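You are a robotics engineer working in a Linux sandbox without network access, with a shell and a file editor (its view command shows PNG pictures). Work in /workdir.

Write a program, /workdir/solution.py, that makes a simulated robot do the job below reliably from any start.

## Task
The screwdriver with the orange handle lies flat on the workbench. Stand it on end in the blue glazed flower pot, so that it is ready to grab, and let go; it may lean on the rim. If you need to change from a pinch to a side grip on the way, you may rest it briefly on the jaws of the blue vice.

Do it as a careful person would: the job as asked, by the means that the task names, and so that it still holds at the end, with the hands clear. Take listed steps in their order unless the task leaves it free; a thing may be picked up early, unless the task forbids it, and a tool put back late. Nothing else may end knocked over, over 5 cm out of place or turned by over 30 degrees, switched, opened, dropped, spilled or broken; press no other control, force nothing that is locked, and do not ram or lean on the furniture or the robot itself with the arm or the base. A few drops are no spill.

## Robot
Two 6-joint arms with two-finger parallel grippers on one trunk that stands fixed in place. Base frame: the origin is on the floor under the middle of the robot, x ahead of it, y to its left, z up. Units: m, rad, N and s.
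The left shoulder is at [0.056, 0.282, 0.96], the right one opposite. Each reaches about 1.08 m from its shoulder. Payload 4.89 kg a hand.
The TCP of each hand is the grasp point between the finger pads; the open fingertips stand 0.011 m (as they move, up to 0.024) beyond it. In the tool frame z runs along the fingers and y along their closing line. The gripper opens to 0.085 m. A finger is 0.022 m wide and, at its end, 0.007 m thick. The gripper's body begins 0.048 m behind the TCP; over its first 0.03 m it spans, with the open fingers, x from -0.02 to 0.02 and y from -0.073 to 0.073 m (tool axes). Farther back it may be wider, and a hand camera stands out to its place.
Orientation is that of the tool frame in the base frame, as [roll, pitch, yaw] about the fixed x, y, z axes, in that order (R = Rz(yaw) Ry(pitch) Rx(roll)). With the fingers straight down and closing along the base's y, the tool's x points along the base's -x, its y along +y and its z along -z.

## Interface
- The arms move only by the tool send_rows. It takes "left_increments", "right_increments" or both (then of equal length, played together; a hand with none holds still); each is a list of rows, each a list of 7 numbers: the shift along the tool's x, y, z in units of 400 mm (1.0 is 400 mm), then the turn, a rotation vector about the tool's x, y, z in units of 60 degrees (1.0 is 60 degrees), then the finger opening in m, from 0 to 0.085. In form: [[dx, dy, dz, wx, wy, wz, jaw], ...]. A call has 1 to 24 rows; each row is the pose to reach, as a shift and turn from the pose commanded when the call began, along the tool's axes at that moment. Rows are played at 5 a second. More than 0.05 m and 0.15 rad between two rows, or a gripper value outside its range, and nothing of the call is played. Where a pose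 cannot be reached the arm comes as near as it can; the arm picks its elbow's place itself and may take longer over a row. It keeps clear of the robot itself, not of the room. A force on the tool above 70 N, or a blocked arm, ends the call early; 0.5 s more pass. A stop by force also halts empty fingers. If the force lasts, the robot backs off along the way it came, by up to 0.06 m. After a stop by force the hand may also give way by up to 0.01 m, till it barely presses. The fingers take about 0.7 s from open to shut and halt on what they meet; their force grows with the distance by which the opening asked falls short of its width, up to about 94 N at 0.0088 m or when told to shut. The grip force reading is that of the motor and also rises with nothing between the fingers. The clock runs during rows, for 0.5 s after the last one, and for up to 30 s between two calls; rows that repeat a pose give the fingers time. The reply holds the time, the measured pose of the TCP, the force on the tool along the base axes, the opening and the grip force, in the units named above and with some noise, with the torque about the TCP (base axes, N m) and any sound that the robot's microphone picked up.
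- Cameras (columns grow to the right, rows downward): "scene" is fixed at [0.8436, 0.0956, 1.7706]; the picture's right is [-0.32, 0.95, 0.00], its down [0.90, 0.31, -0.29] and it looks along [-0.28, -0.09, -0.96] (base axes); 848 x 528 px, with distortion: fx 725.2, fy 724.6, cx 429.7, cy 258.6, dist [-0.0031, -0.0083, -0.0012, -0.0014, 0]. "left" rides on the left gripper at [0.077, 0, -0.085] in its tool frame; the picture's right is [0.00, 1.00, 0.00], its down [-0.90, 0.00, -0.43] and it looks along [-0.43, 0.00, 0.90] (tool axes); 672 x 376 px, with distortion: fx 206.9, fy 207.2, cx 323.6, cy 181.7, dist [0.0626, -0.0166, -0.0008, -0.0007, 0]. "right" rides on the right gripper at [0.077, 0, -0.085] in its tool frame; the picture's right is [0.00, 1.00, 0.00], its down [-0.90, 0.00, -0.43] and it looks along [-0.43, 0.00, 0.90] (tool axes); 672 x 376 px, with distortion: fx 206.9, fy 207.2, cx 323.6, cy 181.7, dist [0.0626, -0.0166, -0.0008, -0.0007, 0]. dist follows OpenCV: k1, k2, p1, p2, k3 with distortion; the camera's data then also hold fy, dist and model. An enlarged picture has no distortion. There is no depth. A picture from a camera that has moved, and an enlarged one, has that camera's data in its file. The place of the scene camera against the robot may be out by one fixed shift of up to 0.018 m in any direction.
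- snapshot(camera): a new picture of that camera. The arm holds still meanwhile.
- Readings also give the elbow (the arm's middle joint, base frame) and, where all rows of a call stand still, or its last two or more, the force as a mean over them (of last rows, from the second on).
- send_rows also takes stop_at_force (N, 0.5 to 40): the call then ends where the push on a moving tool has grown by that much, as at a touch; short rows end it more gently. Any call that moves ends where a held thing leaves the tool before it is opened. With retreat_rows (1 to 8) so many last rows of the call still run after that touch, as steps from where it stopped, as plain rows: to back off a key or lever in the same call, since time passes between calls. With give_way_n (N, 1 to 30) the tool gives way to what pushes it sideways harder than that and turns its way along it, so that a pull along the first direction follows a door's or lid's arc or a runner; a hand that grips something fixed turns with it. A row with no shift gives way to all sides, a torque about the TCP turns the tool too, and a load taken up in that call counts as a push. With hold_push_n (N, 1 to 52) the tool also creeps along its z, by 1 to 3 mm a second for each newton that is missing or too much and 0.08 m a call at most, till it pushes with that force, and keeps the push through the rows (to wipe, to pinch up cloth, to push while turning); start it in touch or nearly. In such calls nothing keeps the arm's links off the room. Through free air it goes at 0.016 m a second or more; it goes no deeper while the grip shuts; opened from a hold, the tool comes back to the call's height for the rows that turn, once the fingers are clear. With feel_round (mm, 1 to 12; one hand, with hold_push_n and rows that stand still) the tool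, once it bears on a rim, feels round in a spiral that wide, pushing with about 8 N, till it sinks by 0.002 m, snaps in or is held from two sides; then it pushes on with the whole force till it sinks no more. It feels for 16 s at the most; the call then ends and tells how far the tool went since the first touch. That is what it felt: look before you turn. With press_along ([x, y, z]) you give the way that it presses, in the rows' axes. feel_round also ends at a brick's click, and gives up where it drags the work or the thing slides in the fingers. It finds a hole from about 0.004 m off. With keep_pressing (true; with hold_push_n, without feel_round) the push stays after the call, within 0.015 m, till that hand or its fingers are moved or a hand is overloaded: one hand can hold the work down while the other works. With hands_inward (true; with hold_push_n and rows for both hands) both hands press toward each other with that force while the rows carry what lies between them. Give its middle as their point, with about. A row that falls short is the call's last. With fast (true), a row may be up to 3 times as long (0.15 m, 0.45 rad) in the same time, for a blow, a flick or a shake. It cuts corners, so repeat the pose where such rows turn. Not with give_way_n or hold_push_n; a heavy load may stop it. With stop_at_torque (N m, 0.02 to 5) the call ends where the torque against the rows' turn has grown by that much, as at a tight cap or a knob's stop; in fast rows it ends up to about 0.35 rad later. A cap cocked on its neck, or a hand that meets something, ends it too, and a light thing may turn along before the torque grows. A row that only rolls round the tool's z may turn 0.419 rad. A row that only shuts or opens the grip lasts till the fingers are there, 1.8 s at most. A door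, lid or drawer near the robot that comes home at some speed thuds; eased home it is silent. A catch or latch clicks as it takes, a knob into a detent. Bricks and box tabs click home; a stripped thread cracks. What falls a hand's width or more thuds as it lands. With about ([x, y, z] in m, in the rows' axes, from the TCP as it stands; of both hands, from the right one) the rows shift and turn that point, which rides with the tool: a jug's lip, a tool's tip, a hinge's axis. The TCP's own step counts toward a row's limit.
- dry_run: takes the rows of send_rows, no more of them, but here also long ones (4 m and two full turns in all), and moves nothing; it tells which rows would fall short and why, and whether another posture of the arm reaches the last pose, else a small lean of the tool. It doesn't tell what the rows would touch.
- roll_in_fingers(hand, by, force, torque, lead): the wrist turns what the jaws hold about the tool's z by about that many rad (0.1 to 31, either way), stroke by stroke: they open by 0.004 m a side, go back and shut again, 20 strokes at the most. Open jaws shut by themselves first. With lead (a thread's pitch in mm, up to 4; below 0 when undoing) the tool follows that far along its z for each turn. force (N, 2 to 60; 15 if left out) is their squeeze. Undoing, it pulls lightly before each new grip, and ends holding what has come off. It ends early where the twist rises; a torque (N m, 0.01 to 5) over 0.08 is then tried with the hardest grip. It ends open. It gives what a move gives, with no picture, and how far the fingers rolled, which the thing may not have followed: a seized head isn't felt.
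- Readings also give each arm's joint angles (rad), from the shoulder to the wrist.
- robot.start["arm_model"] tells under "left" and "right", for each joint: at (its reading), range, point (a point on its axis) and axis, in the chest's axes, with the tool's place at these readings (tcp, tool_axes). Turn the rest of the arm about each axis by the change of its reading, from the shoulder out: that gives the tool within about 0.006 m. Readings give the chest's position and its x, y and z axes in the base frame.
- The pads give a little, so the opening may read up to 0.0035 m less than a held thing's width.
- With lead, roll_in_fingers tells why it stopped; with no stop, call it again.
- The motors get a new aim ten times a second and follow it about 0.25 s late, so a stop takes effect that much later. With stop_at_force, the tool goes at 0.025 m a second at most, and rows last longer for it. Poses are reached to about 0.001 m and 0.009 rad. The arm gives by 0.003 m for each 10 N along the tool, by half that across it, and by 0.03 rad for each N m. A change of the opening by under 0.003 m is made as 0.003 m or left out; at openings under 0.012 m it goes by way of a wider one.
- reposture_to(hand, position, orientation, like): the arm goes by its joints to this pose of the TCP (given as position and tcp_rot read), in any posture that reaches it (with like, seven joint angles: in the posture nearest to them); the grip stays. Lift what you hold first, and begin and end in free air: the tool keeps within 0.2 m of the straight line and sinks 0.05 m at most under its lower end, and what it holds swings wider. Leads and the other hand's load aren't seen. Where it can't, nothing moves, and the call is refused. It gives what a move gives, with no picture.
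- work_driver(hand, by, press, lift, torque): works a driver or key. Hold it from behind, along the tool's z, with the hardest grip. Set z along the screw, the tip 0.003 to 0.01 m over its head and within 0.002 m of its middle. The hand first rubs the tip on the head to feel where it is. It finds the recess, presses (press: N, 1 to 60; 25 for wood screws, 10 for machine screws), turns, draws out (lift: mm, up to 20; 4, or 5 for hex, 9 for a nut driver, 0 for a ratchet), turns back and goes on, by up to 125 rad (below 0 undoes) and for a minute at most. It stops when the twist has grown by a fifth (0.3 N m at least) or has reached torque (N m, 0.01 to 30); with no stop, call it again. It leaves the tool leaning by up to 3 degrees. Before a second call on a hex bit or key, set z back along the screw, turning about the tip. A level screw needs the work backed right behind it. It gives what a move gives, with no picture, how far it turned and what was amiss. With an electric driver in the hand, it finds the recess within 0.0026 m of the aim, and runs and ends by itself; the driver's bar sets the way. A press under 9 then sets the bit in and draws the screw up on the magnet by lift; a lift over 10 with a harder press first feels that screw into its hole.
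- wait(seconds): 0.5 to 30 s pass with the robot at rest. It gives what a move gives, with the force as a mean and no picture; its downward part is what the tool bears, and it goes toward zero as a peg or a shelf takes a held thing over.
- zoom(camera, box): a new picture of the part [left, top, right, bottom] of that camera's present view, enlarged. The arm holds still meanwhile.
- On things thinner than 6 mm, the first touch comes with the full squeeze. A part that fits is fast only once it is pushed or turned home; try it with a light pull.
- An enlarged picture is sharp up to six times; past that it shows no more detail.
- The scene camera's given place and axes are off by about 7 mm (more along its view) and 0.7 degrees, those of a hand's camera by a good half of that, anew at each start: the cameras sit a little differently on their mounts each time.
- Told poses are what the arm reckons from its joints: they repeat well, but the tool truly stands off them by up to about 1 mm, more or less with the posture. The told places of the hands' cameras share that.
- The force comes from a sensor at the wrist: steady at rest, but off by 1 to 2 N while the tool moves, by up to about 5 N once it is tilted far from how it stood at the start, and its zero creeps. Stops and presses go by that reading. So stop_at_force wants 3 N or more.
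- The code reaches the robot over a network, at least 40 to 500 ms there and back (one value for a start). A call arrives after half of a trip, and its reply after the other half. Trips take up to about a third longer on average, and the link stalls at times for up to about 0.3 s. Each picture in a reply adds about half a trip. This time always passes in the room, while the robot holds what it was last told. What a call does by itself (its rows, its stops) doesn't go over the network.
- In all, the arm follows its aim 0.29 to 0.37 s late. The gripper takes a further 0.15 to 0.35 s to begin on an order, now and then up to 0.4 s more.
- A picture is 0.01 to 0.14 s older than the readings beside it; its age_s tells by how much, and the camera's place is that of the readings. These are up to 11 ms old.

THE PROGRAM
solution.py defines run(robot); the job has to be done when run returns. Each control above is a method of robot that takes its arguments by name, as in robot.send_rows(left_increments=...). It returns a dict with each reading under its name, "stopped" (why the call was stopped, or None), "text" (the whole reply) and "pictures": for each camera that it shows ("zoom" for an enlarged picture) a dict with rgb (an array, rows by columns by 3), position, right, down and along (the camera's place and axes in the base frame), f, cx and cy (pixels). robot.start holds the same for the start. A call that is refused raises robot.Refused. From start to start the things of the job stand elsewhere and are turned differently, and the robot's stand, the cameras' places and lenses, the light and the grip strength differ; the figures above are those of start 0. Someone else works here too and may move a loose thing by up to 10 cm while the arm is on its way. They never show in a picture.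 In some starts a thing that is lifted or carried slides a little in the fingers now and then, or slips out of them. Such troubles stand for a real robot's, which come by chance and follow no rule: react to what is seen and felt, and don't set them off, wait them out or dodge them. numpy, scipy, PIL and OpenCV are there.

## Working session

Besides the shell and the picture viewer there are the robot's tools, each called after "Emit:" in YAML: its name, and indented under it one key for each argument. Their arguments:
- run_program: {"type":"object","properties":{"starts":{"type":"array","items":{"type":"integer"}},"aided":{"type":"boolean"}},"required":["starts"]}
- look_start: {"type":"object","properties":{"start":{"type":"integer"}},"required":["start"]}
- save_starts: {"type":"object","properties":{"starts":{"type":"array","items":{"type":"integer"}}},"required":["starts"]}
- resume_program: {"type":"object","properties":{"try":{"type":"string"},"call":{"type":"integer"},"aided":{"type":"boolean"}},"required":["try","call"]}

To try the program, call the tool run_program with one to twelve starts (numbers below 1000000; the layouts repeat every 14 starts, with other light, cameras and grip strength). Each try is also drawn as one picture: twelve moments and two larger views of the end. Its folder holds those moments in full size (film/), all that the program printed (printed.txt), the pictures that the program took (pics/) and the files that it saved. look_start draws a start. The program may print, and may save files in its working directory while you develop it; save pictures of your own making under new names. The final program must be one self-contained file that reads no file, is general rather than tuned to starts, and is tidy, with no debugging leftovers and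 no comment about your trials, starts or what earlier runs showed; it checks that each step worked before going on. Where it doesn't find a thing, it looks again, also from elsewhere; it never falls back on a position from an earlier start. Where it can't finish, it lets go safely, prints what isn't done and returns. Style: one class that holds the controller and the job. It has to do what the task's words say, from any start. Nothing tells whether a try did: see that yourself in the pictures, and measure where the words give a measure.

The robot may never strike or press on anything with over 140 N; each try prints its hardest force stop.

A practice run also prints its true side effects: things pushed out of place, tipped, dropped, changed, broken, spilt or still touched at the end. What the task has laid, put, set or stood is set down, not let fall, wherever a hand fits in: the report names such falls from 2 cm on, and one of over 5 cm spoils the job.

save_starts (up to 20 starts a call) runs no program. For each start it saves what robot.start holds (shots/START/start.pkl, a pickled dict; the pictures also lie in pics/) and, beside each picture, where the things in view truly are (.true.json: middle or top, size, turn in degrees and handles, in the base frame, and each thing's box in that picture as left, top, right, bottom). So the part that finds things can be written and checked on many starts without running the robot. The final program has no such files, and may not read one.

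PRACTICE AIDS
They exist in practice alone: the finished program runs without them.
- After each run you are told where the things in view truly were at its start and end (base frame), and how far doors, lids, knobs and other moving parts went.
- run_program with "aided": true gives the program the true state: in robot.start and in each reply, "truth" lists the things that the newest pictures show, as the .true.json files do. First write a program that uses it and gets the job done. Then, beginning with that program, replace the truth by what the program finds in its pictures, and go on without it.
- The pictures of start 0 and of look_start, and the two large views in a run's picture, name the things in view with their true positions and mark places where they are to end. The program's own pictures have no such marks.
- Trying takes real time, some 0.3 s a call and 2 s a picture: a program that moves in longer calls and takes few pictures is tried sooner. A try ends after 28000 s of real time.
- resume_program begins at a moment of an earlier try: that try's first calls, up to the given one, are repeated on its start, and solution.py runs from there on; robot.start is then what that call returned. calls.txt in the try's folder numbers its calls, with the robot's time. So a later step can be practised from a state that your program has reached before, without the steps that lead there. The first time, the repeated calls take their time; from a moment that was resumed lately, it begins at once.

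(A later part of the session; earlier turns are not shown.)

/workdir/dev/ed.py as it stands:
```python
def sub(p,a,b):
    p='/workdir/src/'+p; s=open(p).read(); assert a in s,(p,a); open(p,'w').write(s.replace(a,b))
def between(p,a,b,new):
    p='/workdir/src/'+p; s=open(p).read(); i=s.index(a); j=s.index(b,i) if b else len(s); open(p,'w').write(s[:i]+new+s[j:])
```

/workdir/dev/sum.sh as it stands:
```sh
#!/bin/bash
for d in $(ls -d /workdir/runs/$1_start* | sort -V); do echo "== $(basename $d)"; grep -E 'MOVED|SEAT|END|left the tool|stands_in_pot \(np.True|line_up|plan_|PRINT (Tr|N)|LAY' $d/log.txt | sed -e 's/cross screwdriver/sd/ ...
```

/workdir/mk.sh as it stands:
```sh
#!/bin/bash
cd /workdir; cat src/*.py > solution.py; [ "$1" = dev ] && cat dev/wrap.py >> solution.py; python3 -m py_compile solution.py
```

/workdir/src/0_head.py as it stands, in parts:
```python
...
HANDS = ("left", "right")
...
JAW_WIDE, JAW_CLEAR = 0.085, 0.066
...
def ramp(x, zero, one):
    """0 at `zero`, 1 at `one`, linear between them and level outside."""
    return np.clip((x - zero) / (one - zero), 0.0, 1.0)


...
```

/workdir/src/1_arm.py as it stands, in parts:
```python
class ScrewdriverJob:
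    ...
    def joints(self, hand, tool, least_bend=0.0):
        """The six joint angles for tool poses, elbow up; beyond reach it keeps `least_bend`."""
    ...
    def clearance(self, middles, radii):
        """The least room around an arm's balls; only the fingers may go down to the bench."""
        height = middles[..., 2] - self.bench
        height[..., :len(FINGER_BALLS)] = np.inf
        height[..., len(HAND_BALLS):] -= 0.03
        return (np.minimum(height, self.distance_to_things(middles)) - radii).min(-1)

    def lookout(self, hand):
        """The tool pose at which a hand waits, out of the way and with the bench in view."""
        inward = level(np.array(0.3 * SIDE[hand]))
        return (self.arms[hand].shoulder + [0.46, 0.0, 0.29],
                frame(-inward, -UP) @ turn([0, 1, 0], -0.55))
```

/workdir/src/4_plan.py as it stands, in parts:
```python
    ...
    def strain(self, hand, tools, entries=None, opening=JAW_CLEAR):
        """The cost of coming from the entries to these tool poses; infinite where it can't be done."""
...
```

```bash
cd /workdir/dev && cut -c1-200 ../runs/016_start13/log.txt | head -120; python3 mv.py 016_start13:0,1,2,3,7,8
```

```text
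SURVEY
  #1 pic 0 scene
  #2 pic 1 left
  #3 pic 2 right
locate_pot err [ 1.6 -4.5 -0.9 -0.1] shift [ 4.2 -0.3  0. ]
stands_in_pot (np.False_, (array([0., 0., 0.], dtype=float32), array([0, 0, 0])))
PICK_UP
find_lying_driver grip err [ 1.  -4.5 -2.9] tip err [ 3.  -5.  -3.3] dL 2.6
plan_grip (21.19, 'right', 0.87, array([ 53., -10., -15.]))
  #4 t33.9 r n23 [0.9169, -0.0985, 1.0234] w0.0664 f0 F[0.7, -0.3, 1.8]  
  #5 pic 3 right
find_lying_driver grip err [ 2.4  3.  -4.6] tip err [ 8.4  2.9 -5.2] dL 7.6
follow_pot err [1.4 2.3 1.7 0.8]
plan_grip (23.26, 'right', 0.87, array([ 53., -10., -15.]))
  #6 t36.1 r n2 [0.9176, -0.0907, 1.0216] w0.0664 f0 F[0.8, -0.4, 1.5]  
  #7 pic 4 right
find_lying_driver grip err [ 2.6  2.5 -6.1] tip err [ 9.3  3.  -6.7] dL 8.7
follow_pot err [1.6 2.3 1.6 0.8]
  #8 t38.5 r n1 [0.9176, -0.0908, 1.0215] w0.0563 f0 F[0.7, -0.6, 1.6]  
  #9 t41.9 r n16 [0.9167, -0.1047, 0.9735] w0.0563 f0 F[0.4, 0.1, 1.3] stopped in row 13 (right hand): TOUCH 
PRINT Trying again: the hand met something over the screwdriver.
GET_CLEAR
  #10 t44.4 r n8 [0.9081, -0.0798, 1.0886] w0.0563 f0 F[0.3, -0.4, 1.3]  
SURVEY
  #11 t50.0 r n23 [0.519, -0.4194, 1.2487] w0.0563 f0 F[0.9, -0.2, 0.5]  
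  #12 pic 5 scene
  #13 pic 6 left
  #14 pic 7 right
locate_pot err [ 1.7 -4.2 -0.8 -0.5] shift [ 4.4 -0.3  0. ]
stands_in_pot (np.False_, (array([0., 0., 0.], dtype=float32), array([0, 0, 0])))
PICK_UP
find_lying_driver grip err [ 1.1 -4.5 -2.7] tip err [ 3.1 -5.  -3. ] dL 2.5
plan_grip (28.11, 'right', 0.87, array([ 53., -10., -15.]))
  #15 t58.4 r n23 [0.9175, -0.0976, 1.0234] w0.0664 f0 F[0.8, -0.3, 1.6]  
  #16 pic 8 right
find_lying_driver grip err [ 2.4  2.9 -4.4] tip err [ 8.5  2.9 -4.9] dL 7.7
follow_pot err [1.4 2.5 1.8 0.8]
plan_grip (30.63, 'right', 0.87, array([ 53., -10., -15.]))
  #17 t60.6 r n2 [0.9181, -0.0904, 1.0221] w0.0664 f0 F[0.5, -0.6, 1.7]  
  #18 pic 9 right
find_lying_driver grip err [ 1.9  3.  -1.7] tip err [ 6.2  3.2 -2.2] dL 5.5
follow_pot err [1.2 2.3 1.9 0.8]
  #19 t63.0 r n1 [0.9182, -0.0905, 1.0222] w0.0563 f0 F[0.5, -0.5, 1.7]  
  #20 t66.5 r n15 [0.9168, -0.1051, 0.9729] w0.0563 f0 F[0.6, -0.4, 1.8] stopped in row 13 (right hand): TOUCH 
PRINT Trying again: the hand met something over the screwdriver.
GET_CLEAR
  #21 t69.1 r n8 [0.9086, -0.0805, 1.0878] w0.0563 f0 F[0.6, 0.1, 1.4]  
SURVEY
  #22 t74.6 r n23 [0.5206, -0.4216, 1.2492] w0.0563 f0 F[0.8, -0.3, 0.7]  
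  #23 pic 10 scene
  #24 pic 11 left
  #25 pic 12 right
locate_pot err [ 1.9 -4.4 -0.7 -0.6] shift [ 4.2 -0.4  0. ]
stands_in_pot (np.False_, (array([0., 0., 0.], dtype=float32), array([0, 0, 0])))
PICK_UP
find_lying_driver grip err [-0.5 -5.   2.1] tip err [ 0.7 -5.6  1.8] dL 1.5
plan_grip (35.02, 'right', 0.87, array([ 53., -10., -15.]))
  #26 t82.9 r n23 [0.9158, -0.0986, 1.028] w0.0664 f0 F[0.7, -0.2, 1.7]  
  #27 pic 13 right
find_lying_driver grip err [ 1.9  3.9 -0.3] tip err [ 5.6  3.6 -0.7] dL 4.7
follow_pot err [2.2 2.8 1.7 0.7]
plan_grip (39.4, 'right', 0.87, array([ 53., -10., -15.]))
  #28 t85.2 r n2 [0.9173, -0.0897, 1.0262] w0.0664 f0 F[0.4, -0.5, 1.9]  
  #29 pic 14 right
find_lying_driver grip err [ 2.1  3.1 -2.4] tip err [ 6.5  3.2 -2.9] dL 5.6
follow_pot err [1.8 2.3 1.8 0.8]
  #30 t87.5 r n1 [0.9173, -0.0899, 1.0262] w0.0563 f0 F[0.5, -0.7, 2.0]  
  #31 t91.2 r n16 [0.9169, -0.1049, 0.9729] w0.0563 f0 F[0.6, -0.2, 1.7] stopped in row 14 (right hand): TOUCH 
PRINT Trying again: the hand met something over the screwdriver.
GET_CLEAR
  #32 t93.7 r n8 [0.9087, -0.0799, 1.0878] w0.0563 f0 F[0.4, 0.0, 1.5]  
SURVEY
  #33 t99.3 r n23 [0.5205, -0.4203, 1.2504] w0.0563 f0 F[1.3, 0.0, 0.4]  
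  #34 pic 15 scene
  #35 pic 16 left
  #36 pic 17 right
locate_pot err [ 2.1 -3.7 -0.8 -0.6] shift [ 4.3 -0.2  0. ]
stands_in_pot (np.False_, (array([0., 0., 0.], dtype=float32), array([0, 0, 0])))
PICK_UP
find_lying_driver grip err [-0.4 -4.9  1.9] tip err [ 0.9 -5.4  1.6] dL 1.6
plan_grip (41.4, 'right', 0.87, array([ 53., -10., -15.]))
  #37 t107.7 r n23 [0.9154, -0.0988, 1.0282] w0.0660 f0 F[0.6, -0.2, 1.8]  
  #38 pic 18 right
find_lying_driver grip err [ 1.7  3.9 -0.3] tip err [ 5.1  3.7 -0.7] dL 4.3
follow_pot err [1.9 3.6 1.6 0.7]
plan_grip (46.45, 'right', 0.87, array([ 53., -10., -15.]))
  #39 t109.9 r n2 [0.9178, -0.0895, 1.0262] w0.0664 f0 F[0.5, -0.3, 1.8]  
  #40 pic 19 right
find_lying_driver grip err [ 2.1  3.2 -2.4] tip err [ 6.4  3.4 -2.9] dL 5.5
follow_pot err [1.7 3.4 1.9 0.9]
  #41 t112.3 r n1 [0.9179, -0.0897, 1.0262] w0.0563 f0 F[0.4, -0.3, 1.6]  
  #42 t115.9 r n16 [0.9167, -0.1053, 0.9722] w0.0561 f0 F[0.2, 0.0, 1.1] stopped in row 14 (right hand): TOUCH 
PRINT Trying again: the hand met something over the screwdriver.
GET_CLEAR
  #43 t118.5 r n8 [0.9082, -0.0802, 1.0874] w0.0563 f0 F[0.5, -0.1, 1.5]  
SURVEY
  #44 t124.0 r n23 [0.5199, -0.4198, 1.2481] w0.0561 f0 F[0.7, -0.4, 0.8]  
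  #45 pic 20 scene
  #46 pic 21 left
  #47 pic 22 right
locate_pot err [ 1.3 -3.7 -0.8 -0.5] shift [ 4.5 -0.2  0. ]
stands_in_pot (np.False_, (array([0., 0., 0.], dtype=float32), array([0, 0, 0])))
PICK_UP
find_lying_driver grip err [-0.2 -4.8  2. ] tip err [ 1.  -5.4  1.7] dL 1.5
plan_grip (48.52, 'right', 0.87, array([ 53., -10., -15.]))
  #48 t132.4 r n23 [0.9162, -0.0976, 1.0287] w0.0660 f0 F[0.3, -0.6, 1.5]  
  #49 pic 23 right
find_lying_driver grip err [ 1.7  3.7 -0.4] tip err [ 5.2  3.7 -0.8] dL 4.4
follow_pot err [1.1 3.3 1.6 0.7]
plan_grip None
PRINT Trying again: no hand can get at the screwdriver.
GET_CLEAR
  #50 t135.7 r n7 [0.9094, -0.0779, 1.1269] w0.0660 f0 F[0.3, 0.0, 1.3]  
SURVEY
  #51 t141.2 r n23 [0.5196, -0.4194, 1.2484] w0.0664 f0 F[0.4, -0.1, 0.7]  
  #52 pic 24 scene
  #53 pic 25 left
  #54 pic 26 right
locate_pot err [ 0.7 -3.5 -0.8 -0.8] shift [ 3.9  0.  -0. ]
stands_in_pot (np.False_, (array([0., 0., 0.], dtype=float32), array([  0,   0, 282])))
```

View /workdir/my/m.png

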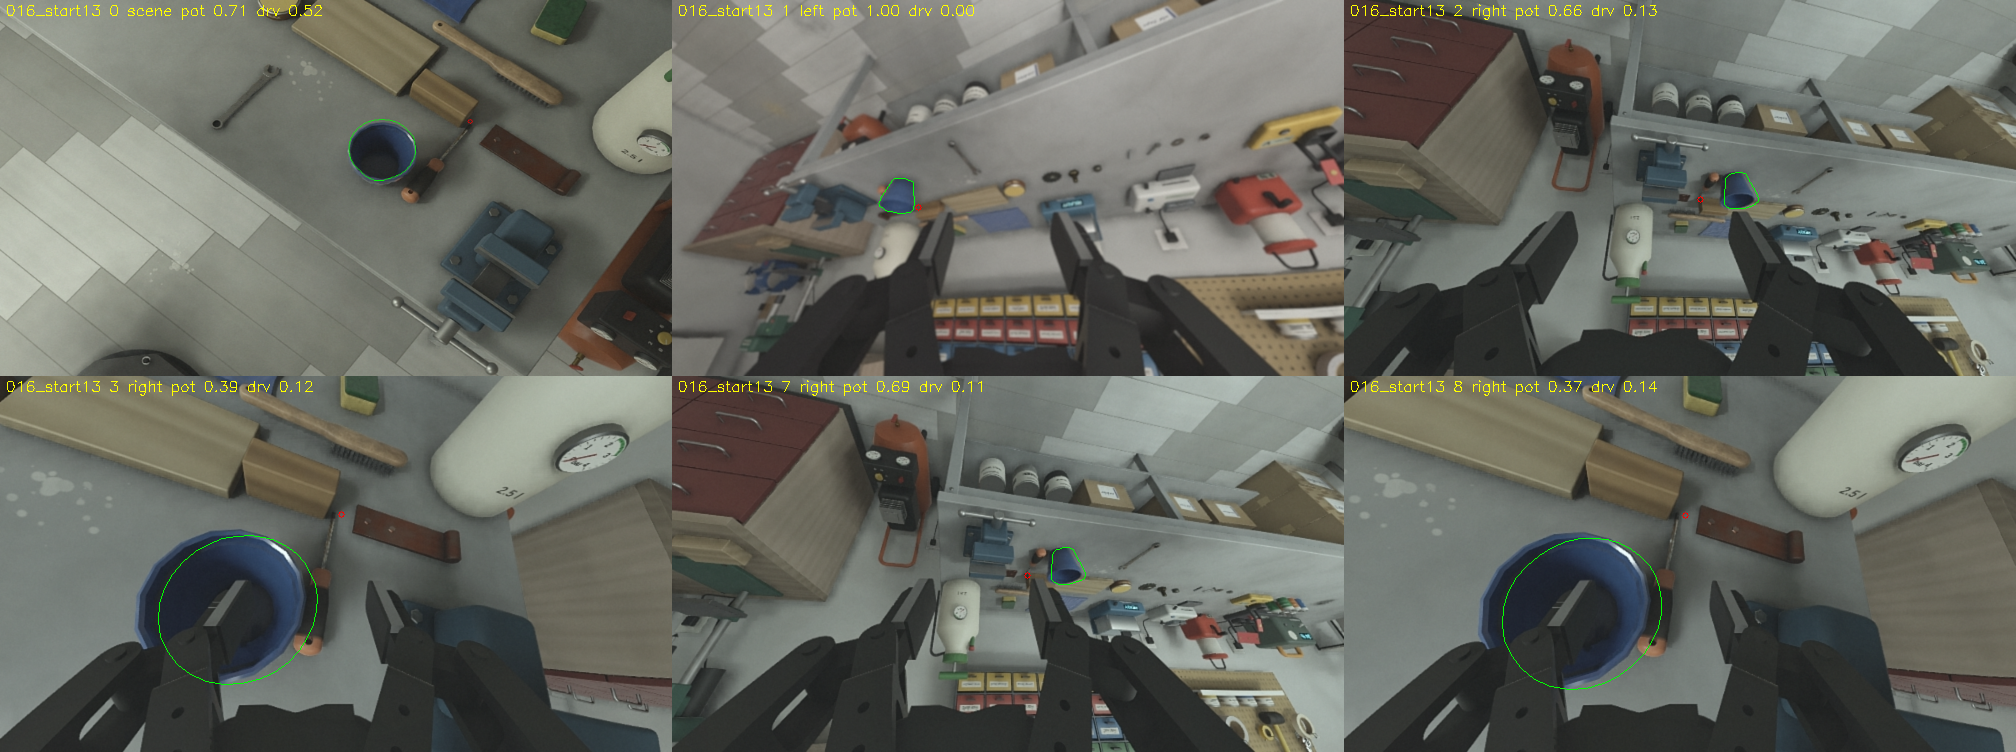

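```bash
cd /workdir/dev && python3 - <<'E'
from ed import *
between('4_plan.py','    def strain','    def leaning_poses','''    def strain(self, hand, tools, entries=None, opening=JAW_CLEAR):
        """The cost of going straight from the entries to these tool poses; infinite if it can't."""
        other = HANDS[hand == "left"]
        idle = cKDTree(self.balls(other, self.lookout(other))[0])
        low, high = self.arms[hand].limits.T
        way = np.linspace(tools[0], entries[0], 6) if entries else tools[0][None], tools[1]
        angles, balls = self.joints(hand, way), self.balls(hand, way, opening)
        spare = np.minimum(angles - low, high - angles).min((0, -1))
        bend, swing = angles[..., 2], np.sin(angles[..., 4]).min(0)
        to_idle = idle.query(balls[0], distance_upper_bound=0.2)[0].min(-1) - 0.12
        room = np.minimum(self.clearance(*balls), to_idle).min(0)
        possible = ((spare > 0.05) & (bend[0] > 0.3) & (bend[-1] > 0.16) & (swing > 0.45)
                    & (room > -0.008))
        cost = (ramp(spare, 0.25, 0.05) + 2 * np.mean(ramp(bend, 0.7, 0.2) ** 2, axis=0)
                + 2 * ramp(swing, 0.8, 0.45) ** 2
                + 3 * ramp(room, 0.035, 0.0) ** 2 + 20 * ramp(room, 0.007, -0.008))
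        return np.where(possible, cost, np.inf)

''')
E
time python3 mc.py 30 0.06 $(cd ../runs; ls -d 012_* 011_start11 011_start12)
```

```text
multiprocessing.pool.RemoteTraceback: 
"""
Traceback (most recent call last):
  File "/workdir/dev/mc.py", line 6, in go
    J.pot=J.locate_pot(views[0],views[1:]); J.bench=J.pot[2]; d0=J.driver=J.find_lying_driver(views[0],J.bench+.0133); J.map_clutter(views); C=J.clutter.data.copy()
                                                                          ~~~~~~~~~~~~~~~~~~~^^^^^^^^^^^^^^^^^^^^^^^^
  File "<string>", line 616, in find_lying_driver
TypeError: 'types.SimpleNamespace' object is not iterable
"""

The above exception was the direct cause of the following exception:

Traceback (most recent call last):
  File "/workdir/dev/mc.py", line 17, in <module>
    A=sum(Pool(2).map(go,sys.argv[3:]),[])
          ~~~~~~~~~~~^^^^^^^^^^^^^^^^^
TypeError: 'types.SimpleNamespace' object is not iterable

real	0m0.868s
user	0m1.477s
sys	0m0.097s
```

```bash
cd /workdir/dev && sed -i 's/find_lying_driver(views\[0\],/find_lying_driver(views[:1],/' mc.py && time python3 mc.py 30 0.06 $(cd ../runs; ls -d 012_* 011_start11 011_start12)
```

```text
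012_start10 [ 0.85  -0.053] -72 9.5 right (0.42, 33, 180, 0) 0.2
012_start10 [ 0.98  -0.035] -75 7.1 left (0.87, 43, -10, 15) 0.3
012_start10 [ 0.875 -0.054] -66 10.8 right (0.42, 13, 180, 15) 0.2
012_start10 [ 0.876 -0.05 ] -69 7.8 left (0.87, 53, 10, -15) 0.2
012_start10 [ 0.873 -0.087] -69 10.7 right (0.42, 3, 0, 15) 0.2
012_start10 [ 0.89  -0.054] -66 7.4 left (0.87, 43, 10, -15) 0.2
012_start13 [ 0.985 -0.126] 6 15.2 right (0.87, 43, 0, 15) 0.2
012_start13 [ 1.001 -0.146] 1 13.2 right (0.87, 43, -5, 15) 0.2
012_start13 [ 0.967 -0.12 ] 5 11.1 right (0.87, 43, 0, 15) 0.2
012_start13 [ 1.005 -0.134] 6 22.8 right (0.87, 43, 0, 15) 0.2
012_start13 [ 1.01  -0.117] 3 inf None None 0.2
012_start13 [ 1.011 -0.202] 5 9.5 right (0.7, 23, -10, -15) 0.2
012_start13 [ 1.013 -0.129] 5 inf None None 0.2
012_start13 [ 0.988 -0.146] 1 7.2 right (0.87, 43, -5, 15) 0.2
012_start13 [ 1.006 -0.138] 4 24.2 right (0.87, 53, 0, 15) 0.2
012_start13 [ 0.998 -0.208] 3 15.7 right (0.7, 23, 10, -15) 0.2
012_start18 [ 0.882 -0.136] -14 10.1 right (0.42, 13, 0, 0) 0.2
012_start18 [ 0.871 -0.106] -13 11.3 right (0.3, 3, 0, 15) 0.2
012_start20 [ 0.979 -0.056] 90 10.7 right (0.78, 33, 0, -15) 0.3
012_start21 [ 0.969 -0.205] 13 14.2 right (0.42, 23, 0, -15) 0.2
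420 fail 2 regrip 20 roll Counter({0: 331, -15: 60, 15: 27}) slant Counter({43: 231, 33: 57, 23: 56, 3: 38, 13: 25, 53: 11}) Counter({0.78: 376, 0.87: 27, 0.7: 9, 0.42: 5, 0.3: 1}) t [0.3 0.9]
real	1m19.583s
user	2m32.612s
sys	0m0.283s
```

```bash
cd /workdir && ./mk.sh dev
```

```text
(no output)
```

Emit:
run_program:
  starts: [24,25,26,27,28,29,30,31,32,33,34,35]
  aided: true

```text
start 24: the program ran to its end; ended at 59 s after 38 calls; force stops 0; side effects: none; picture: runs/017_start24/film.png
truly, at the start (base frame, m): cross screwdriver middle [0.926, -0.008, 0.902], turned -68.0 degrees; blue pot top [0.77, -0.011, 0.892], turned 129.0 degrees; bench vice handle middle [0.724, -0.352, 0.942], turned to 0.0 degrees (shut 0.0, open 360.0); bench vice jaw middle [0.774, -0.346, 0.968], slid to 0.0 (shut -0.02, open 0.052); glazed flower pot middle [0.77, -0.011, 0.932], turned 129.0 degrees; spanner middle [0.807, 0.25, 0.891], turned 6.0 degrees
truly, at the end (base frame, m): cross screwdriver middle [0.79, 0.005, 0.971], turned -139.0 degrees; blue pot top [0.77, -0.011, 0.892], turned 129.0 degrees; bench vice handle middle [0.724, -0.352, 0.942], turned to 0.0 degrees (shut 0.0, open 360.0); bench vice jaw middle [0.774, -0.346, 0.968], slid to 0.0 (shut -0.02, open 0.052)
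truly, parts that move: bench vice handle turns from 0 (shut) to 360 (open) degrees: 0 at the start, 0 to 0 on the way, 0 at the end; bench vice jaw slides from -20 (shut) to 52 (open) mm: 0 at the start, 0 to 0 on the way, 0 at the end; ultrasonic cleaner switch turns from 0 (shut) to 50 (open) degrees: -0 at the start, -0 to -0 on the way, -0 at the end
The screwdriver stands in the pot.

start 25: the program ran to its end; ended at 68 s after 38 calls; force stops 0; side effects: none; picture: runs/017_start25/film.png
truly, at the start (base frame, m): cross screwdriver middle [0.913, -0.145, 0.886], turned 57.0 degrees; blue pot top [0.842, 0.175, 0.876], turned 102.0 degrees; glazed flower pot middle [0.842, 0.175, 0.916], turned 102.0 degrees; bench vice handle middle [0.686, -0.485, 0.926], turned to 0.0 degrees (shut 0.0, open 360.0); bench vice jaw middle [0.736, -0.489, 0.952], slid to 0.0 (shut -0.02, open 0.052); spanner middle [0.903, 0.296, 0.875], turned -5.0 degrees
truly, at the end (base frame, m): cross screwdriver middle [0.864, 0.161, 0.954], turned 145.0 degrees; blue pot top [0.843, 0.175, 0.876], turned 102.0 degrees; bench vice handle middle [0.686, -0.485, 0.926], turned to 0.0 degrees (shut 0.0, open 360.0); bench vice jaw middle [0.736, -0.489, 0.952], slid to 0.0 (shut -0.02, open 0.052)
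truly, parts that move: bench vice handle turns from 0 (shut) to 360 (open) degrees: 0 at the start, 0 to 0 on the way, 0 at the end; bench vice jaw slides from -20 (shut) to 52 (open) mm: 0 at the start, 0 to 0 on the way, 0 at the end
The screwdriver stands in the pot.

start 26: the program ran to its end; ended at 53 s after 36 calls; force stops 0; side effects: none; picture: runs/017_start26/film.png
truly, at the start (base frame, m): cross screwdriver middle [0.776, -0.062, 0.887], turned 102.0 degrees; blue pot top [0.84, 0.148, 0.876], turned 97.0 degrees; bench vice handle middle [0.701, -0.369, 0.926], turned to 0.0 degrees (shut 0.0, open 360.0); bench vice jaw middle [0.751, -0.367, 0.952], slid to 0.0 (shut -0.02, open 0.052); glazed flower pot middle [0.84, 0.148, 0.919], turned 97.0 degrees; spanner middle [0.857, 0.36, 0.875], turned 3.0 degrees
truly, at the end (base frame, m): cross screwdriver middle [0.86, 0.131, 0.96], turned 146.0 degrees; blue pot top [0.839, 0.148, 0.876], turned 97.0 degrees; bench vice handle middle [0.701, -0.369, 0.926], turned to 0.0 degrees (shut 0.0, open 360.0); bench vice jaw middle [0.751, -0.367, 0.952], slid to 0.0 (shut -0.02, open 0.052)
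truly, parts that move: bench vice handle turns from 0 (shut) to 360 (open) degrees: 0 at the start, 0 to 0 on the way, 0 at the end; bench vice jaw slides from -20 (shut) to 52 (open) mm: 0 at the start, 0 to 0 on the way, 0 at the end; ultrasonic cleaner switch turns from 0 (shut) to 50 (open) degrees: -0 at the start, -0 to -0 on the way, -0 at the end
The screwdriver stands in the pot.

start 27: the program ran to its end; ended at 75 s after 84 calls; force stops 0; side effects: none; picture: runs/017_start27/film.png
truly, at the start (base frame, m): cross screwdriver middle [0.912, -0.152, 0.895], turned 4.0 degrees; blue pot top [0.919, -0.051, 0.885], turned -93.0 degrees; bench vice handle middle [0.764, -0.327, 0.935], turned to 0.0 degrees (shut 0.0, open 360.0); bench vice jaw middle [0.813, -0.322, 0.961], slid to 0.0 (shut -0.02, open 0.052)
truly, at the end (base frame, m): cross screwdriver middle [1.002, -0.115, 0.895], turned 5.0 degrees; blue pot top [0.919, -0.051, 0.885], turned -93.0 degrees; bench vice handle middle [0.764, -0.327, 0.935], turned to 0.0 degrees (shut 0.0, open 360.0); bench vice jaw middle [0.813, -0.322, 0.961], slid to 0.0 (shut -0.02, open 0.052)
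truly, parts that move: bench vice handle turns from 0 (shut) to 360 (open) degrees: 0 at the start, 0 to 0 on the way, 0 at the end; bench vice jaw slides from -20 (shut) to 52 (open) mm: 0 at the start, 0 to 0 on the way, 0 at the end; garden pressure sprayer relief button slides from 0 (shut) to 6 (open) mm: -0 at the start, -0 to -0 on the way, -0 at the end
Trying again: the screwdriver is no longer under the hand.
Trying again: no hand can get at the screwdriver.
Trying again: no hand can get at the screwdriver.
Trying again: no hand can get at the screwdriver.
Trying again: no hand can get at the screwdriver.
Trying again: no hand can get at the screwdriver.
Trying again: no hand can get at the screwdriver.
Trying again: no hand can get at the screwdriver.
Trying again: no hand can get at the screwdriver.
Trying again: no hand can get at the screwdriver.
Trying again: no hand can get at the screwdriver.
Trying again: no hand can get at the screwdriver.
Trying again: no hand can get at the screwdriver.
Trying again: no hand can get at the screwdriver.
Trying again: no hand can get at the screwdriver.
Trying again: no hand can get at the screwdriver.
Trying again: no hand can get at the screwdriver.
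Trying again: no hand can get at the screwdriver.
Trying again: no hand can get at the screwdriver.
Trying again: no hand can get at the screwdriver.
Trying again: no hand can get at the screwdriver.
Trying again: no hand can get at the screwdriver.
Trying again: no hand can get at the screwdriver.
Trying again: no hand can get at the screwdriver.
Trying again: no hand can get at the screwdriver.
Not done: the screwdriver was not seen standing in the pot.

start 28: the program ran to its end; ended at 77 s after 48 calls; force stops 0; side effects: none; picture: runs/017_start28/film.png
truly, at the start (base frame, m): cross screwdriver middle [0.8, -0.149, 0.898], turned -84.0 degrees; blue pot top [0.745, 0.193, 0.888], turned 5.0 degrees; glazed flower pot middle [0.745, 0.193, 0.931], turned 5.0 degrees; bench vice handle middle [0.697, -0.414, 0.938], turned to 0.0 degrees (shut 0.0, open 360.0); bench vice jaw middle [0.747, -0.41, 0.964], slid to 0.0 (shut -0.02, open 0.052); spanner middle [0.787, 0.407, 0.887], turned 4.0 degrees
truly, at the end (base frame, m): cross screwdriver middle [0.767, 0.176, 0.971], turned 140.0 degrees; blue pot top [0.747, 0.193, 0.888], turned 3.0 degrees; bench vice handle middle [0.697, -0.414, 0.938], turned to 0.0 degrees (shut 0.0, open 360.0); bench vice jaw middle [0.747, -0.41, 0.964], slid to 0.0 (shut -0.02, open 0.052)
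truly, parts that move: bench vice handle turns from 0 (shut) to 360 (open) degrees: 0 at the start, 0 to 0 on the way, 0 at the end; bench vice jaw slides from -20 (shut) to 52 (open) mm: 0 at the start, 0 to 0 on the way, 0 at the end; ultrasonic cleaner switch turns from 0 (shut) to 50 (open) degrees: -0 at the start, -0 to -0 on the way, -0 at the end
Trying again: the screwdriver is no longer under the hand.
The screwdriver stands in the pot.

start 29: the program ran to its end; ended at 85 s after 47 calls; force stops 0; side effects: none; picture: runs/017_start29/film.png
truly, at the start (base frame, m): cross screwdriver middle [0.903, -0.301, 0.896], turned -14.0 degrees; blue pot top [0.799, -0.056, 0.886], turned -15.0 degrees; glazed flower pot middle [0.799, -0.056, 0.925], turned -15.0 degrees; bench vice handle middle [0.722, -0.448, 0.936], turned to 0.0 degrees (shut 0.0, open 360.0); bench vice jaw middle [0.772, -0.448, 0.962], slid to 0.0 (shut -0.02, open 0.052); spanner middle [0.864, 0.207, 0.885], turned 1.0 degrees
truly, at the end (base frame, m): cross screwdriver middle [0.828, -0.045, 0.962], turned -169.0 degrees; blue pot top [0.803, -0.056, 0.886], turned -15.0 degrees; bench vice handle middle [0.722, -0.448, 0.936], turned to 0.0 degrees (shut 0.0, open 360.0); bench vice jaw middle [0.772, -0.448, 0.962], slid to 0.0 (shut -0.02, open 0.052)
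truly, parts that move: bench vice handle turns from 0 (shut) to 360 (open) degrees: 0 at the start, 0 to 0 on the way, 0 at the end; bench vice jaw slides from -20 (shut) to 52 (open) mm: 0 at the start, 0 to 0 on the way, 0 at the end; garden pressure sprayer relief button slides from 0 (shut) to 6 (open) mm: -0 at the start, -0 to -0 on the way, -0 at the end
Trying again: the screwdriver is no longer under the hand.
The screwdriver stands in the pot.

start 30: the program ran to its end; ended at 99 s after 54 calls; force stops 0; side effects: none; picture: runs/017_start30/film.png
truly, at the start (base frame, m): cross screwdriver middle [0.853, -0.215, 0.891], turned 13.0 degrees; blue pot top [0.967, 0.196, 0.881], turned -20.0 degrees; bench vice handle middle [0.689, -0.509, 0.932], turned to 0.0 degrees (shut 0.0, open 360.0); bench vice jaw middle [0.739, -0.514, 0.957], slid to 0.0 (shut -0.02, open 0.052)
truly, at the end (base frame, m): cross screwdriver middle [0.98, 0.216, 0.96], turned -125.0 degrees; blue pot top [0.967, 0.196, 0.881], turned -20.0 degrees; bench vice handle middle [0.689, -0.509, 0.932], turned to 0.0 degrees (shut 0.0, open 360.0); bench vice jaw middle [0.739, -0.514, 0.957], slid to 0.0 (shut -0.02, open 0.052)
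truly, parts that move: bench vice handle turns from 0 (shut) to 360 (open) degrees: 0 at the start, 0 to 0 on the way, 0 at the end; bench vice jaw slides from -20 (shut) to 52 (open) mm: 0 at the start, 0 to 0 on the way, 0 at the end; ultrasonic cleaner lid turns from 0 (shut) to 95 (open) degrees: -0 at the start, -0 to -0 on the way, -0 at the end; label printer switch turns from 0 (shut) to 50 (open) degrees: -0 at the start, -0 to -0 on the way, -0 at the end; label printer print button slides from 0 (shut) to 3 (open) mm: -0 at the start, -0 to -0 on the way, -0 at the end; ultrasonic cleaner switch turns from 0 (shut) to 50 (open) degrees: -0 at the start, -0 to -0 on the way, -0 at the end
Trying again: the screwdriver is no longer under the hand.
The screwdriver stands in the pot.

start 31: the program ran to its end; ended at 58 s after 36 calls; force stops 0; side effects: none; picture: runs/017_start31/film.png
truly, at the start (base frame, m): cross screwdriver middle [0.745, -0.09, 0.901], turned -93.0 degrees; blue pot top [0.79, 0.108, 0.891], turned 51.0 degrees; bench vice jaw middle [0.7, -0.504, 0.967], slid to 0.0 (shut -0.02, open 0.052); bench vice handle middle [0.65, -0.5, 0.942], turned to 0.0 degrees (shut 0.0, open 360.0); glazed flower pot middle [0.79, 0.108, 0.931], turned 51.0 degrees; spanner middle [0.856, 0.31, 0.89], turned -4.0 degrees; oak offcut middle [1.016, -0.275, 0.916], turned -94.0 degrees
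truly, at the end (base frame, m): cross screwdriver middle [0.815, 0.109, 0.968], turned -177.0 degrees; blue pot top [0.79, 0.108, 0.891], turned 51.0 degrees; bench vice handle middle [0.65, -0.5, 0.942], turned to 0.0 degrees (shut 0.0, open 360.0); bench vice jaw middle [0.7, -0.504, 0.967], slid to 0.0 (shut -0.02, open 0.052)
truly, parts that move: bench vice jaw slides from -20 (shut) to 52 (open) mm: 0 at the start, 0 to 0 on the way, 0 at the end; bench vice handle turns from 0 (shut) to 360 (open) degrees: 0 at the start, 0 to 0 on the way, 0 at the end; ultrasonic cleaner switch turns from 0 (shut) to 50 (open) degrees: -0 at the start, -0 to -0 on the way, -0 at the end
The screwdriver stands in the pot.

start 32: the program ran to its end; ended at 60 s after 37 calls; force stops 0; side effects: none; picture: runs/017_start32/film.png
truly, at the start (base frame, m): cross screwdriver middle [0.798, -0.151, 0.902], turned -13.0 degrees; blue pot top [0.839, -0.039, 0.893], turned -9.0 degrees; bench vice handle middle [0.628, -0.505, 0.943], turned to 0.0 degrees (shut 0.0, open 360.0); bench vice jaw middle [0.677, -0.51, 0.969], slid to 0.0 (shut -0.02, open 0.052); spanner middle [0.84, 0.114, 0.892], turned -6.0 degrees; glazed flower pot middle [0.839, -0.039, 0.932], turned -9.0 degrees
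truly, at the end (base frame, m): cross screwdriver middle [0.859, -0.054, 0.97], turned 137.0 degrees; blue pot top [0.841, -0.039, 0.893], turned -8.0 degrees; bench vice jaw middle [0.677, -0.51, 0.969], slid to 0.0 (shut -0.02, open 0.052); bench vice handle middle [0.628, -0.505, 0.943], turned to 0.0 degrees (shut 0.0, open 360.0)
truly, parts that move: bench vice handle turns from 0 (shut) to 360 (open) degrees: 0 at the start, 0 to 0 on the way, 0 at the end; bench vice jaw slides from -20 (shut) to 52 (open) mm: 0 at the start, 0 to 0 on the way, 0 at the end; ultrasonic cleaner switch turns from 0 (shut) to 50 (open) degrees: -0 at the start, -0 to -0 on the way, -0 at the end
The screwdriver stands in the pot.

start 33: the program ran to its end; ended at 56 s after 37 calls; force stops 0; side effects: none; picture: runs/017_start33/film.png
truly, at the start (base frame, m): cross screwdriver middle [0.904, -0.31, 0.902], turned -61.0 degrees; blue pot top [0.829, -0.115, 0.892], turned -139.0 degrees; bench vice handle middle [0.703, -0.461, 0.942], turned to 0.0 degrees (shut 0.0, open 360.0); bench vice jaw middle [0.752, -0.466, 0.968], slid to 0.0 (shut -0.02, open 0.052)
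truly, at the end (base frame, m): cross screwdriver middle [0.853, -0.115, 0.97], turned 178.0 degrees; blue pot top [0.829, -0.115, 0.892], turned -139.0 degrees; bench vice handle middle [0.703, -0.461, 0.942], turned to 0.0 degrees (shut 0.0, open 360.0); bench vice jaw middle [0.752, -0.466, 0.968], slid to 0.0 (shut -0.02, open 0.052)
truly, parts that move: bench vice handle turns from 0 (shut) to 360 (open) degrees: 0 at the start, 0 to 0 on the way, 0 at the end; bench vice jaw slides from -20 (shut) to 52 (open) mm: 0 at the start, 0 to 0 on the way, 0 at the end
The screwdriver stands in the pot.

start 34: the program ran to its end; ended at 60 s after 37 calls; force stops 0; side effects: none; picture: runs/017_start34/film.png
truly, at the start (base frame, m): cross screwdriver middle [0.903, -0.103, 0.892], turned 94.0 degrees; blue pot top [0.756, 0.337, 0.882], turned 15.0 degrees; bench vice handle middle [0.732, -0.363, 0.933], turned to 0.0 degrees (shut 0.0, open 360.0); glazed flower pot middle [0.756, 0.337, 0.923], turned 15.0 degrees; bench vice jaw middle [0.781, -0.359, 0.958], slid to 0.0 (shut -0.02, open 0.052); spanner middle [0.831, 0.453, 0.881], turned 4.0 degrees
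truly, at the end (base frame, m): cross screwdriver middle [0.776, 0.32, 0.961], turned 149.0 degrees; blue pot top [0.757, 0.335, 0.882], turned 14.0 degrees; bench vice handle middle [0.732, -0.363, 0.933], turned to 0.0 degrees (shut 0.0, open 360.0); bench vice jaw middle [0.781, -0.359, 0.958], slid to 0.0 (shut -0.02, open 0.052); glazed flower pot middle [0.757, 0.335, 0.923], turned 14.0 degrees
truly, parts that move: bench vice handle turns from 0 (shut) to 360 (open) degrees: 0 at the start, 0 to 0 on the way, 0 at the end; bench vice jaw slides from -20 (shut) to 52 (open) mm: 0 at the start, 0 to 0 on the way, 0 at the end; garden pressure sprayer relief button slides from 0 (shut) to 6 (open) mm: -0 at the start, -0 to -0 on the way, -0 at the end; ultrasonic cleaner switch turns from 0 (shut) to 50 (open) degrees: -0 at the start, -0 to -0 on the way, -0 at the end
The screwdriver stands in the pot.

start 35: the program ran to its end; ended at 82 s after 47 calls; force stops 0; side effects: none; picture: runs/017_start35/film.png
truly, at the start (base frame, m): cross screwdriver middle [0.926, -0.115, 0.891], turned 15.0 degrees; blue pot top [0.912, 0.172, 0.881], turned 110.0 degrees; bench vice handle middle [0.771, -0.338, 0.931], turned to 0.0 degrees (shut 0.0, open 360.0); bench vice jaw middle [0.821, -0.333, 0.957], slid to 0.0 (shut -0.02, open 0.052)
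truly, at the end (base frame, m): cross screwdriver middle [0.929, 0.19, 0.959], turned -138.0 degrees; blue pot top [0.912, 0.173, 0.881], turned 110.0 degrees; bench vice handle middle [0.771, -0.338, 0.931], turned to 0.0 degrees (shut 0.0, open 360.0); bench vice jaw middle [0.821, -0.333, 0.957], slid to 0.0 (shut -0.02, open 0.052)
truly, parts that move: bench vice handle turns from 0 (shut) to 360 (open) degrees: 0 at the start, 0 to 0 on the way, 0 at the end; bench vice jaw slides from -20 (shut) to 52 (open) mm: 0 at the start, 0 to 0 on the way, 0 at the end; ultrasonic cleaner switch turns from 0 (shut) to 50 (open) degrees: -0 at the start, -0 to -0 on the way, -0 at the end
Trying again: the screwdriver is no longer under the hand.
The screwdriver stands in the pot.
```

```bash
cd /workdir/dev; ./sum.sh 017 10; cat ../runs/01[127]_start*/log.txt | grep -E '^MOVED cross' | awk '$5+0<0.91 && $8+0<0.91' | cut -c24-
```

```text
== 017_start24
plan_grip (0.14, 'left', 0.78, ([43., 0., 0.]));line_up [ 45. -40.];SEAT lean 32 tip [-15. -16.2 5.1];ok (([0.78, 0.98, 0.65, 1. ]), ([36, 63, 42, 33])));END lean 38 tip [-22. -20.5 4.2];
== 017_start25
plan_grip (1.39, 'right', 0.78, ([23., 0., 0.]));line_up [315. 40.];SEAT lean 32 tip [-18.7 14.1 3.4];ok (([0.79, 0.89, 0.69, 0.93]), ([327, 324, 327, 336])));END lean 38 tip [-24.4 17.8 3.1];
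== 017_start26
plan_grip (0.81, 'right', 0.78, ([43., 0., 0.]));line_up [315. 60.];SEAT lean 33 tip [-15.7 17. 4.2];ok (([0.94, 0.94, 0.76, 1. ]), ([330, 318, 324, 321])));END lean 37 tip [-27.5 15.7 3.3];
== 017_start27
plan_grip (0.87, 'left', 0.78, ([43., 0., 0.]));MOVED sd [0.912, -0.152, 0.895] [1.002, -0.115, 0.895] 4.0 5.0;: the screwdriver is no longer under the hand.;plan_grip None;: no hand can get at the screwdriver.;plan_grip None;: no hand can get at the screwdriver.;plan_grip None;: no hand can get at the screwdriver.;plan_grip None;
== 017_start28
plan_grip (0.63, 'left', 0.78, ([33., 0., 0.]));MOVED sd [0.8, -0.149, 0.898] [0.739, -0.181, 0.898] -84.0 -90.0;: the screwdriver is no longer under the hand.;plan_grip (0.34, 'right', 0.78, ([43., 0., 0.]));line_up [315. 40.];SEAT lean 33 tip [-17.2 15.8 4.2];ok (([0.8 , 0.86, 0.62, 0.96]), ([321, 318, 342, 312])));END lean 39 tip [-26. 21.6 5.2];
== 017_start29
plan_grip (0.68, 'right', 0.78, ([43., 0., 0.]));MOVED sd [0.903, -0.301, 0.896] [0.916, -0.256, 0.893] -14.0 -14.0;: the screwdriver is no longer under the hand.;plan_grip (2.16, 'right', 0.78, ([13., 0., 0.]));line_up [15. 0.];MOVED blue pot [0.799, -0.056, 0.886] [0.803, -0.056, 0.886] -15.0 -15.0;SEAT lean 34 tip [-24.8 -8.2 6.4];ok (([1. , 0.86, 0.46, 0.98]), ([18, 15, 15, 18])));END lean 37 tip [-30. -9.7 6.7];
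== 017_start30
plan_grip (2.38, 'left', 0.78, ([ 43., 0., -15.]));MOVED sd [0.853, -0.215, 0.891] [0.927, -0.186, 0.891] 13.0 13.0;: the screwdriver is no longer under the hand.;plan_grip (3.31, 'right', 0.78, ([33., 0., 0.]));plan_grip (2.68, 'left', 0.78, ([ 43., 0., -15.]));line_up [ 60. -60.];SEAT lean 33 tip [ -4.4 -23.9 6. ];ok (([0.96, 0.96, 0.7 , 1. ]), ([57, 75, 60, 42])));END lean 37 tip [-11.7 -31.4 5.8];
== 017_start31
plan_grip (1.73, 'left', 0.78, ([13., 0., 0.]));line_up [0. 0.];SEAT lean 33 tip [-21.7 -0.8 4.5];ok (([0.98, 0.9 , 0.32, 0.92]), ([ 3, 357, 9, 3])));END lean 38 tip [-29.8 -1.9 3.5];
== 017_start32
plan_grip (0.25, 'right', 0.78, ([43., 0., 0.]));line_up [315. 40.];SEAT lean 33 tip [-16.2 16.3 3.6];ok (([0.99, 0.85, 0.03, 0.9 ]), ([312, 312, 303, 309])));END lean 38 tip [-21.6 22. 4.3];
== 017_start33
plan_grip (1.68, 'right', 0.78, ([13., 0., 0.]));line_up [0. 0.];SEAT lean 33 tip [-25.9 -0. 4.9];ok (([0.99, 0.92, 0.05, 0.99]), ([ 0, 6, 318, 3])));END lean 39 tip [-32.4 2. 4.4];
== 017_start34
plan_grip (4.76, 'right', 0.78, ([23., 5., 0.]));line_up [315. 60.];SEAT lean 35 tip [-30.7 4.2 5.1];ok (([0.98, 0.9 , 0.6 , 0.95]), ([324, 330, 327, 330])));END lean 37 tip [-28. 13.3 4.3];
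== 017_start35
plan_grip (1.02, 'left', 0.78, ([43., 0., 0.]));MOVED sd [0.926, -0.115, 0.891] [0.872, -0.172, 0.89] 15.0 14.0;: the screwdriver is no longer under the hand.;plan_grip (0.77, 'left', 0.78, ([43., 0., 0.]));line_up [ 45. -40.];SEAT lean 34 tip [-25.6 -8.9 5.4];ok (([0.99, 0.99, 0.31, 1. ]), ([39, 54, 51, 36])));END lean 37 tip [-22. -18.1 4.1];
 [0.774, 0.211, 0.979] [0.769, 0.208, 0.973] -150.0 -150.0
 [0.903, -0.301, 0.896] [0.85, -0.228, 0.896] -14.0 -17.0
 [0.83, -0.062, 0.97] [0.825, -0.061, 0.963] 166.0 172.0
 [0.776, -0.062, 0.887] [0.855, -0.11, 0.887] 102.0 104.0
 [0.825, 0.177, 0.965] [0.829, 0.176, 0.962] -61.0 -61.0
 [0.941, 0.203, 0.962] [0.943, 0.204, 0.959] 5.0 3.0
 [0.745, -0.09, 0.901] [0.71, -0.087, 0.894] -93.0 -81.0
 [0.83, 0.108, 0.975] [0.822, 0.108, 0.964] 179.0 -177.0
 [0.798, -0.151, 0.902] [0.802, -0.235, 0.9] -13.0 -24.0
 [0.856, -0.071, 0.977] [0.856, -0.064, 0.968] 121.0 121.0
 [0.904, -0.31, 0.902] [0.954, -0.322, 0.902] -61.0 -60.0
 [0.858, -0.097, 0.977] [0.855, -0.101, 0.971] -152.0 -146.0
 [0.903, -0.103, 0.892] [0.952, -0.062, 0.892] 94.0 90.0
 [0.953, -0.061, 0.942] [0.817, 0.18, 0.892] 88.0 153.0
 [0.891, 0.148, 0.963] [0.894, 0.15, 0.96] 43.0 46.0
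 [0.793, 0.139, 0.944] [0.859, 0.283, 0.894] -27.0 -48.0
 [0.906, 0.034, 0.976] [0.906, 0.038, 0.973] 89.0 94.0
 [0.801, -0.013, 0.984] [0.796, -0.013, 0.97] -179.0 176.0
 [0.912, -0.152, 0.895] [0.995, -0.118, 0.895] 4.0 7.0
 [0.778, 0.193, 0.985] [0.772, 0.194, 0.971] 180.0 180.0
 [0.829, -0.056, 0.976] [0.867, -0.051, 0.959] -177.0 -171.0
 [0.873, -0.248, 0.917] [0.903, -0.22, 0.891] 11.0 20.0
 [0.962, 0.169, 0.965] [0.949, 0.171, 0.955] 74.0 64.0
 [0.745, -0.09, 0.901] [0.78, -0.089, 0.901] -93.0 -94.0
 [0.821, 0.107, 0.98] [0.814, 0.11, 0.968] -178.0 -176.0
 [0.798, -0.151, 0.902] [0.816, -0.213, 0.902] -13.0 -18.0
 [0.866, -0.053, 0.983] [0.863, -0.045, 0.971] 147.0 148.0
 [0.904, -0.31, 0.902] [0.957, -0.318, 0.902] -61.0 -58.0
 [0.863, -0.115, 0.984] [0.854, -0.114, 0.97] 180.0 178.0
 [0.903, -0.103, 0.892] [0.848, -0.131, 0.892] 94.0 94.0
 [0.887, -0.131, 0.917] [0.957, 0.015, 0.889] 96.0 138.0
 [0.922, 0.019, 0.914] [0.892, 0.093, 0.889] 138.0 109.0
 [0.792, 0.34, 0.975] [0.785, 0.34, 0.959] 170.0 179.0
 [0.926, -0.115, 0.891] [0.924, -0.095, 0.891] 15.0 12.0
 [0.924, -0.056, 0.916] [0.932, 0.053, 0.888] 13.0 -20.0
 [0.934, 0.146, 0.966] [0.898, 0.152, 0.958] 91.0 67.0
 [0.793, 0.139, 0.894] [0.818, 0.058, 0.894] -27.0 -31.0
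 [0.78, 0.308, 0.981] [0.774, 0.307, 0.967] -180.0 177.0
 [0.859, -0.339, 0.904] [0.932, -0.386, 0.904] 0.0 2.0
 [0.786, 0.011, 0.976] [0.79, 0.005, 0.971] -137.0 -139.0
 [0.856, 0.154, 0.959] [0.864, 0.161, 0.954] 140.0 145.0
 [0.859, 0.124, 0.964] [0.86, 0.131, 0.96] 140.0 146.0
 [0.912, -0.152, 0.895] [1.002, -0.115, 0.895] 4.0 5.0
 [0.8, -0.149, 0.898] [0.739, -0.181, 0.898] -84.0 -90.0
 [0.763, 0.17, 0.975] [0.767, 0.176, 0.971] 138.0 140.0
 [0.903, -0.301, 0.896] [0.916, -0.256, 0.893] -14.0 -14.0
 [0.829, -0.045, 0.965] [0.828, -0.045, 0.962] -170.0 -169.0
 [0.853, -0.215, 0.891] [0.927, -0.186, 0.891] 13.0 13.0
 [0.981, 0.221, 0.964] [0.98, 0.216, 0.96] -122.0 -125.0
 [0.817, 0.108, 0.973] [0.815, 0.109, 0.968] -179.0 -177.0
 [0.858, -0.059, 0.973] [0.859, -0.054, 0.97] 140.0 137.0
 [0.851, -0.115, 0.976] [0.853, -0.115, 0.97] -180.0 178.0
 [0.771, 0.314, 0.963] [0.776, 0.32, 0.961] 140.0 149.0
 [0.926, -0.115, 0.891] [0.872, -0.172, 0.89] 15.0 14.0
 [0.928, 0.193, 0.962] [0.929, 0.19, 0.959] -137.0 -138.0
```

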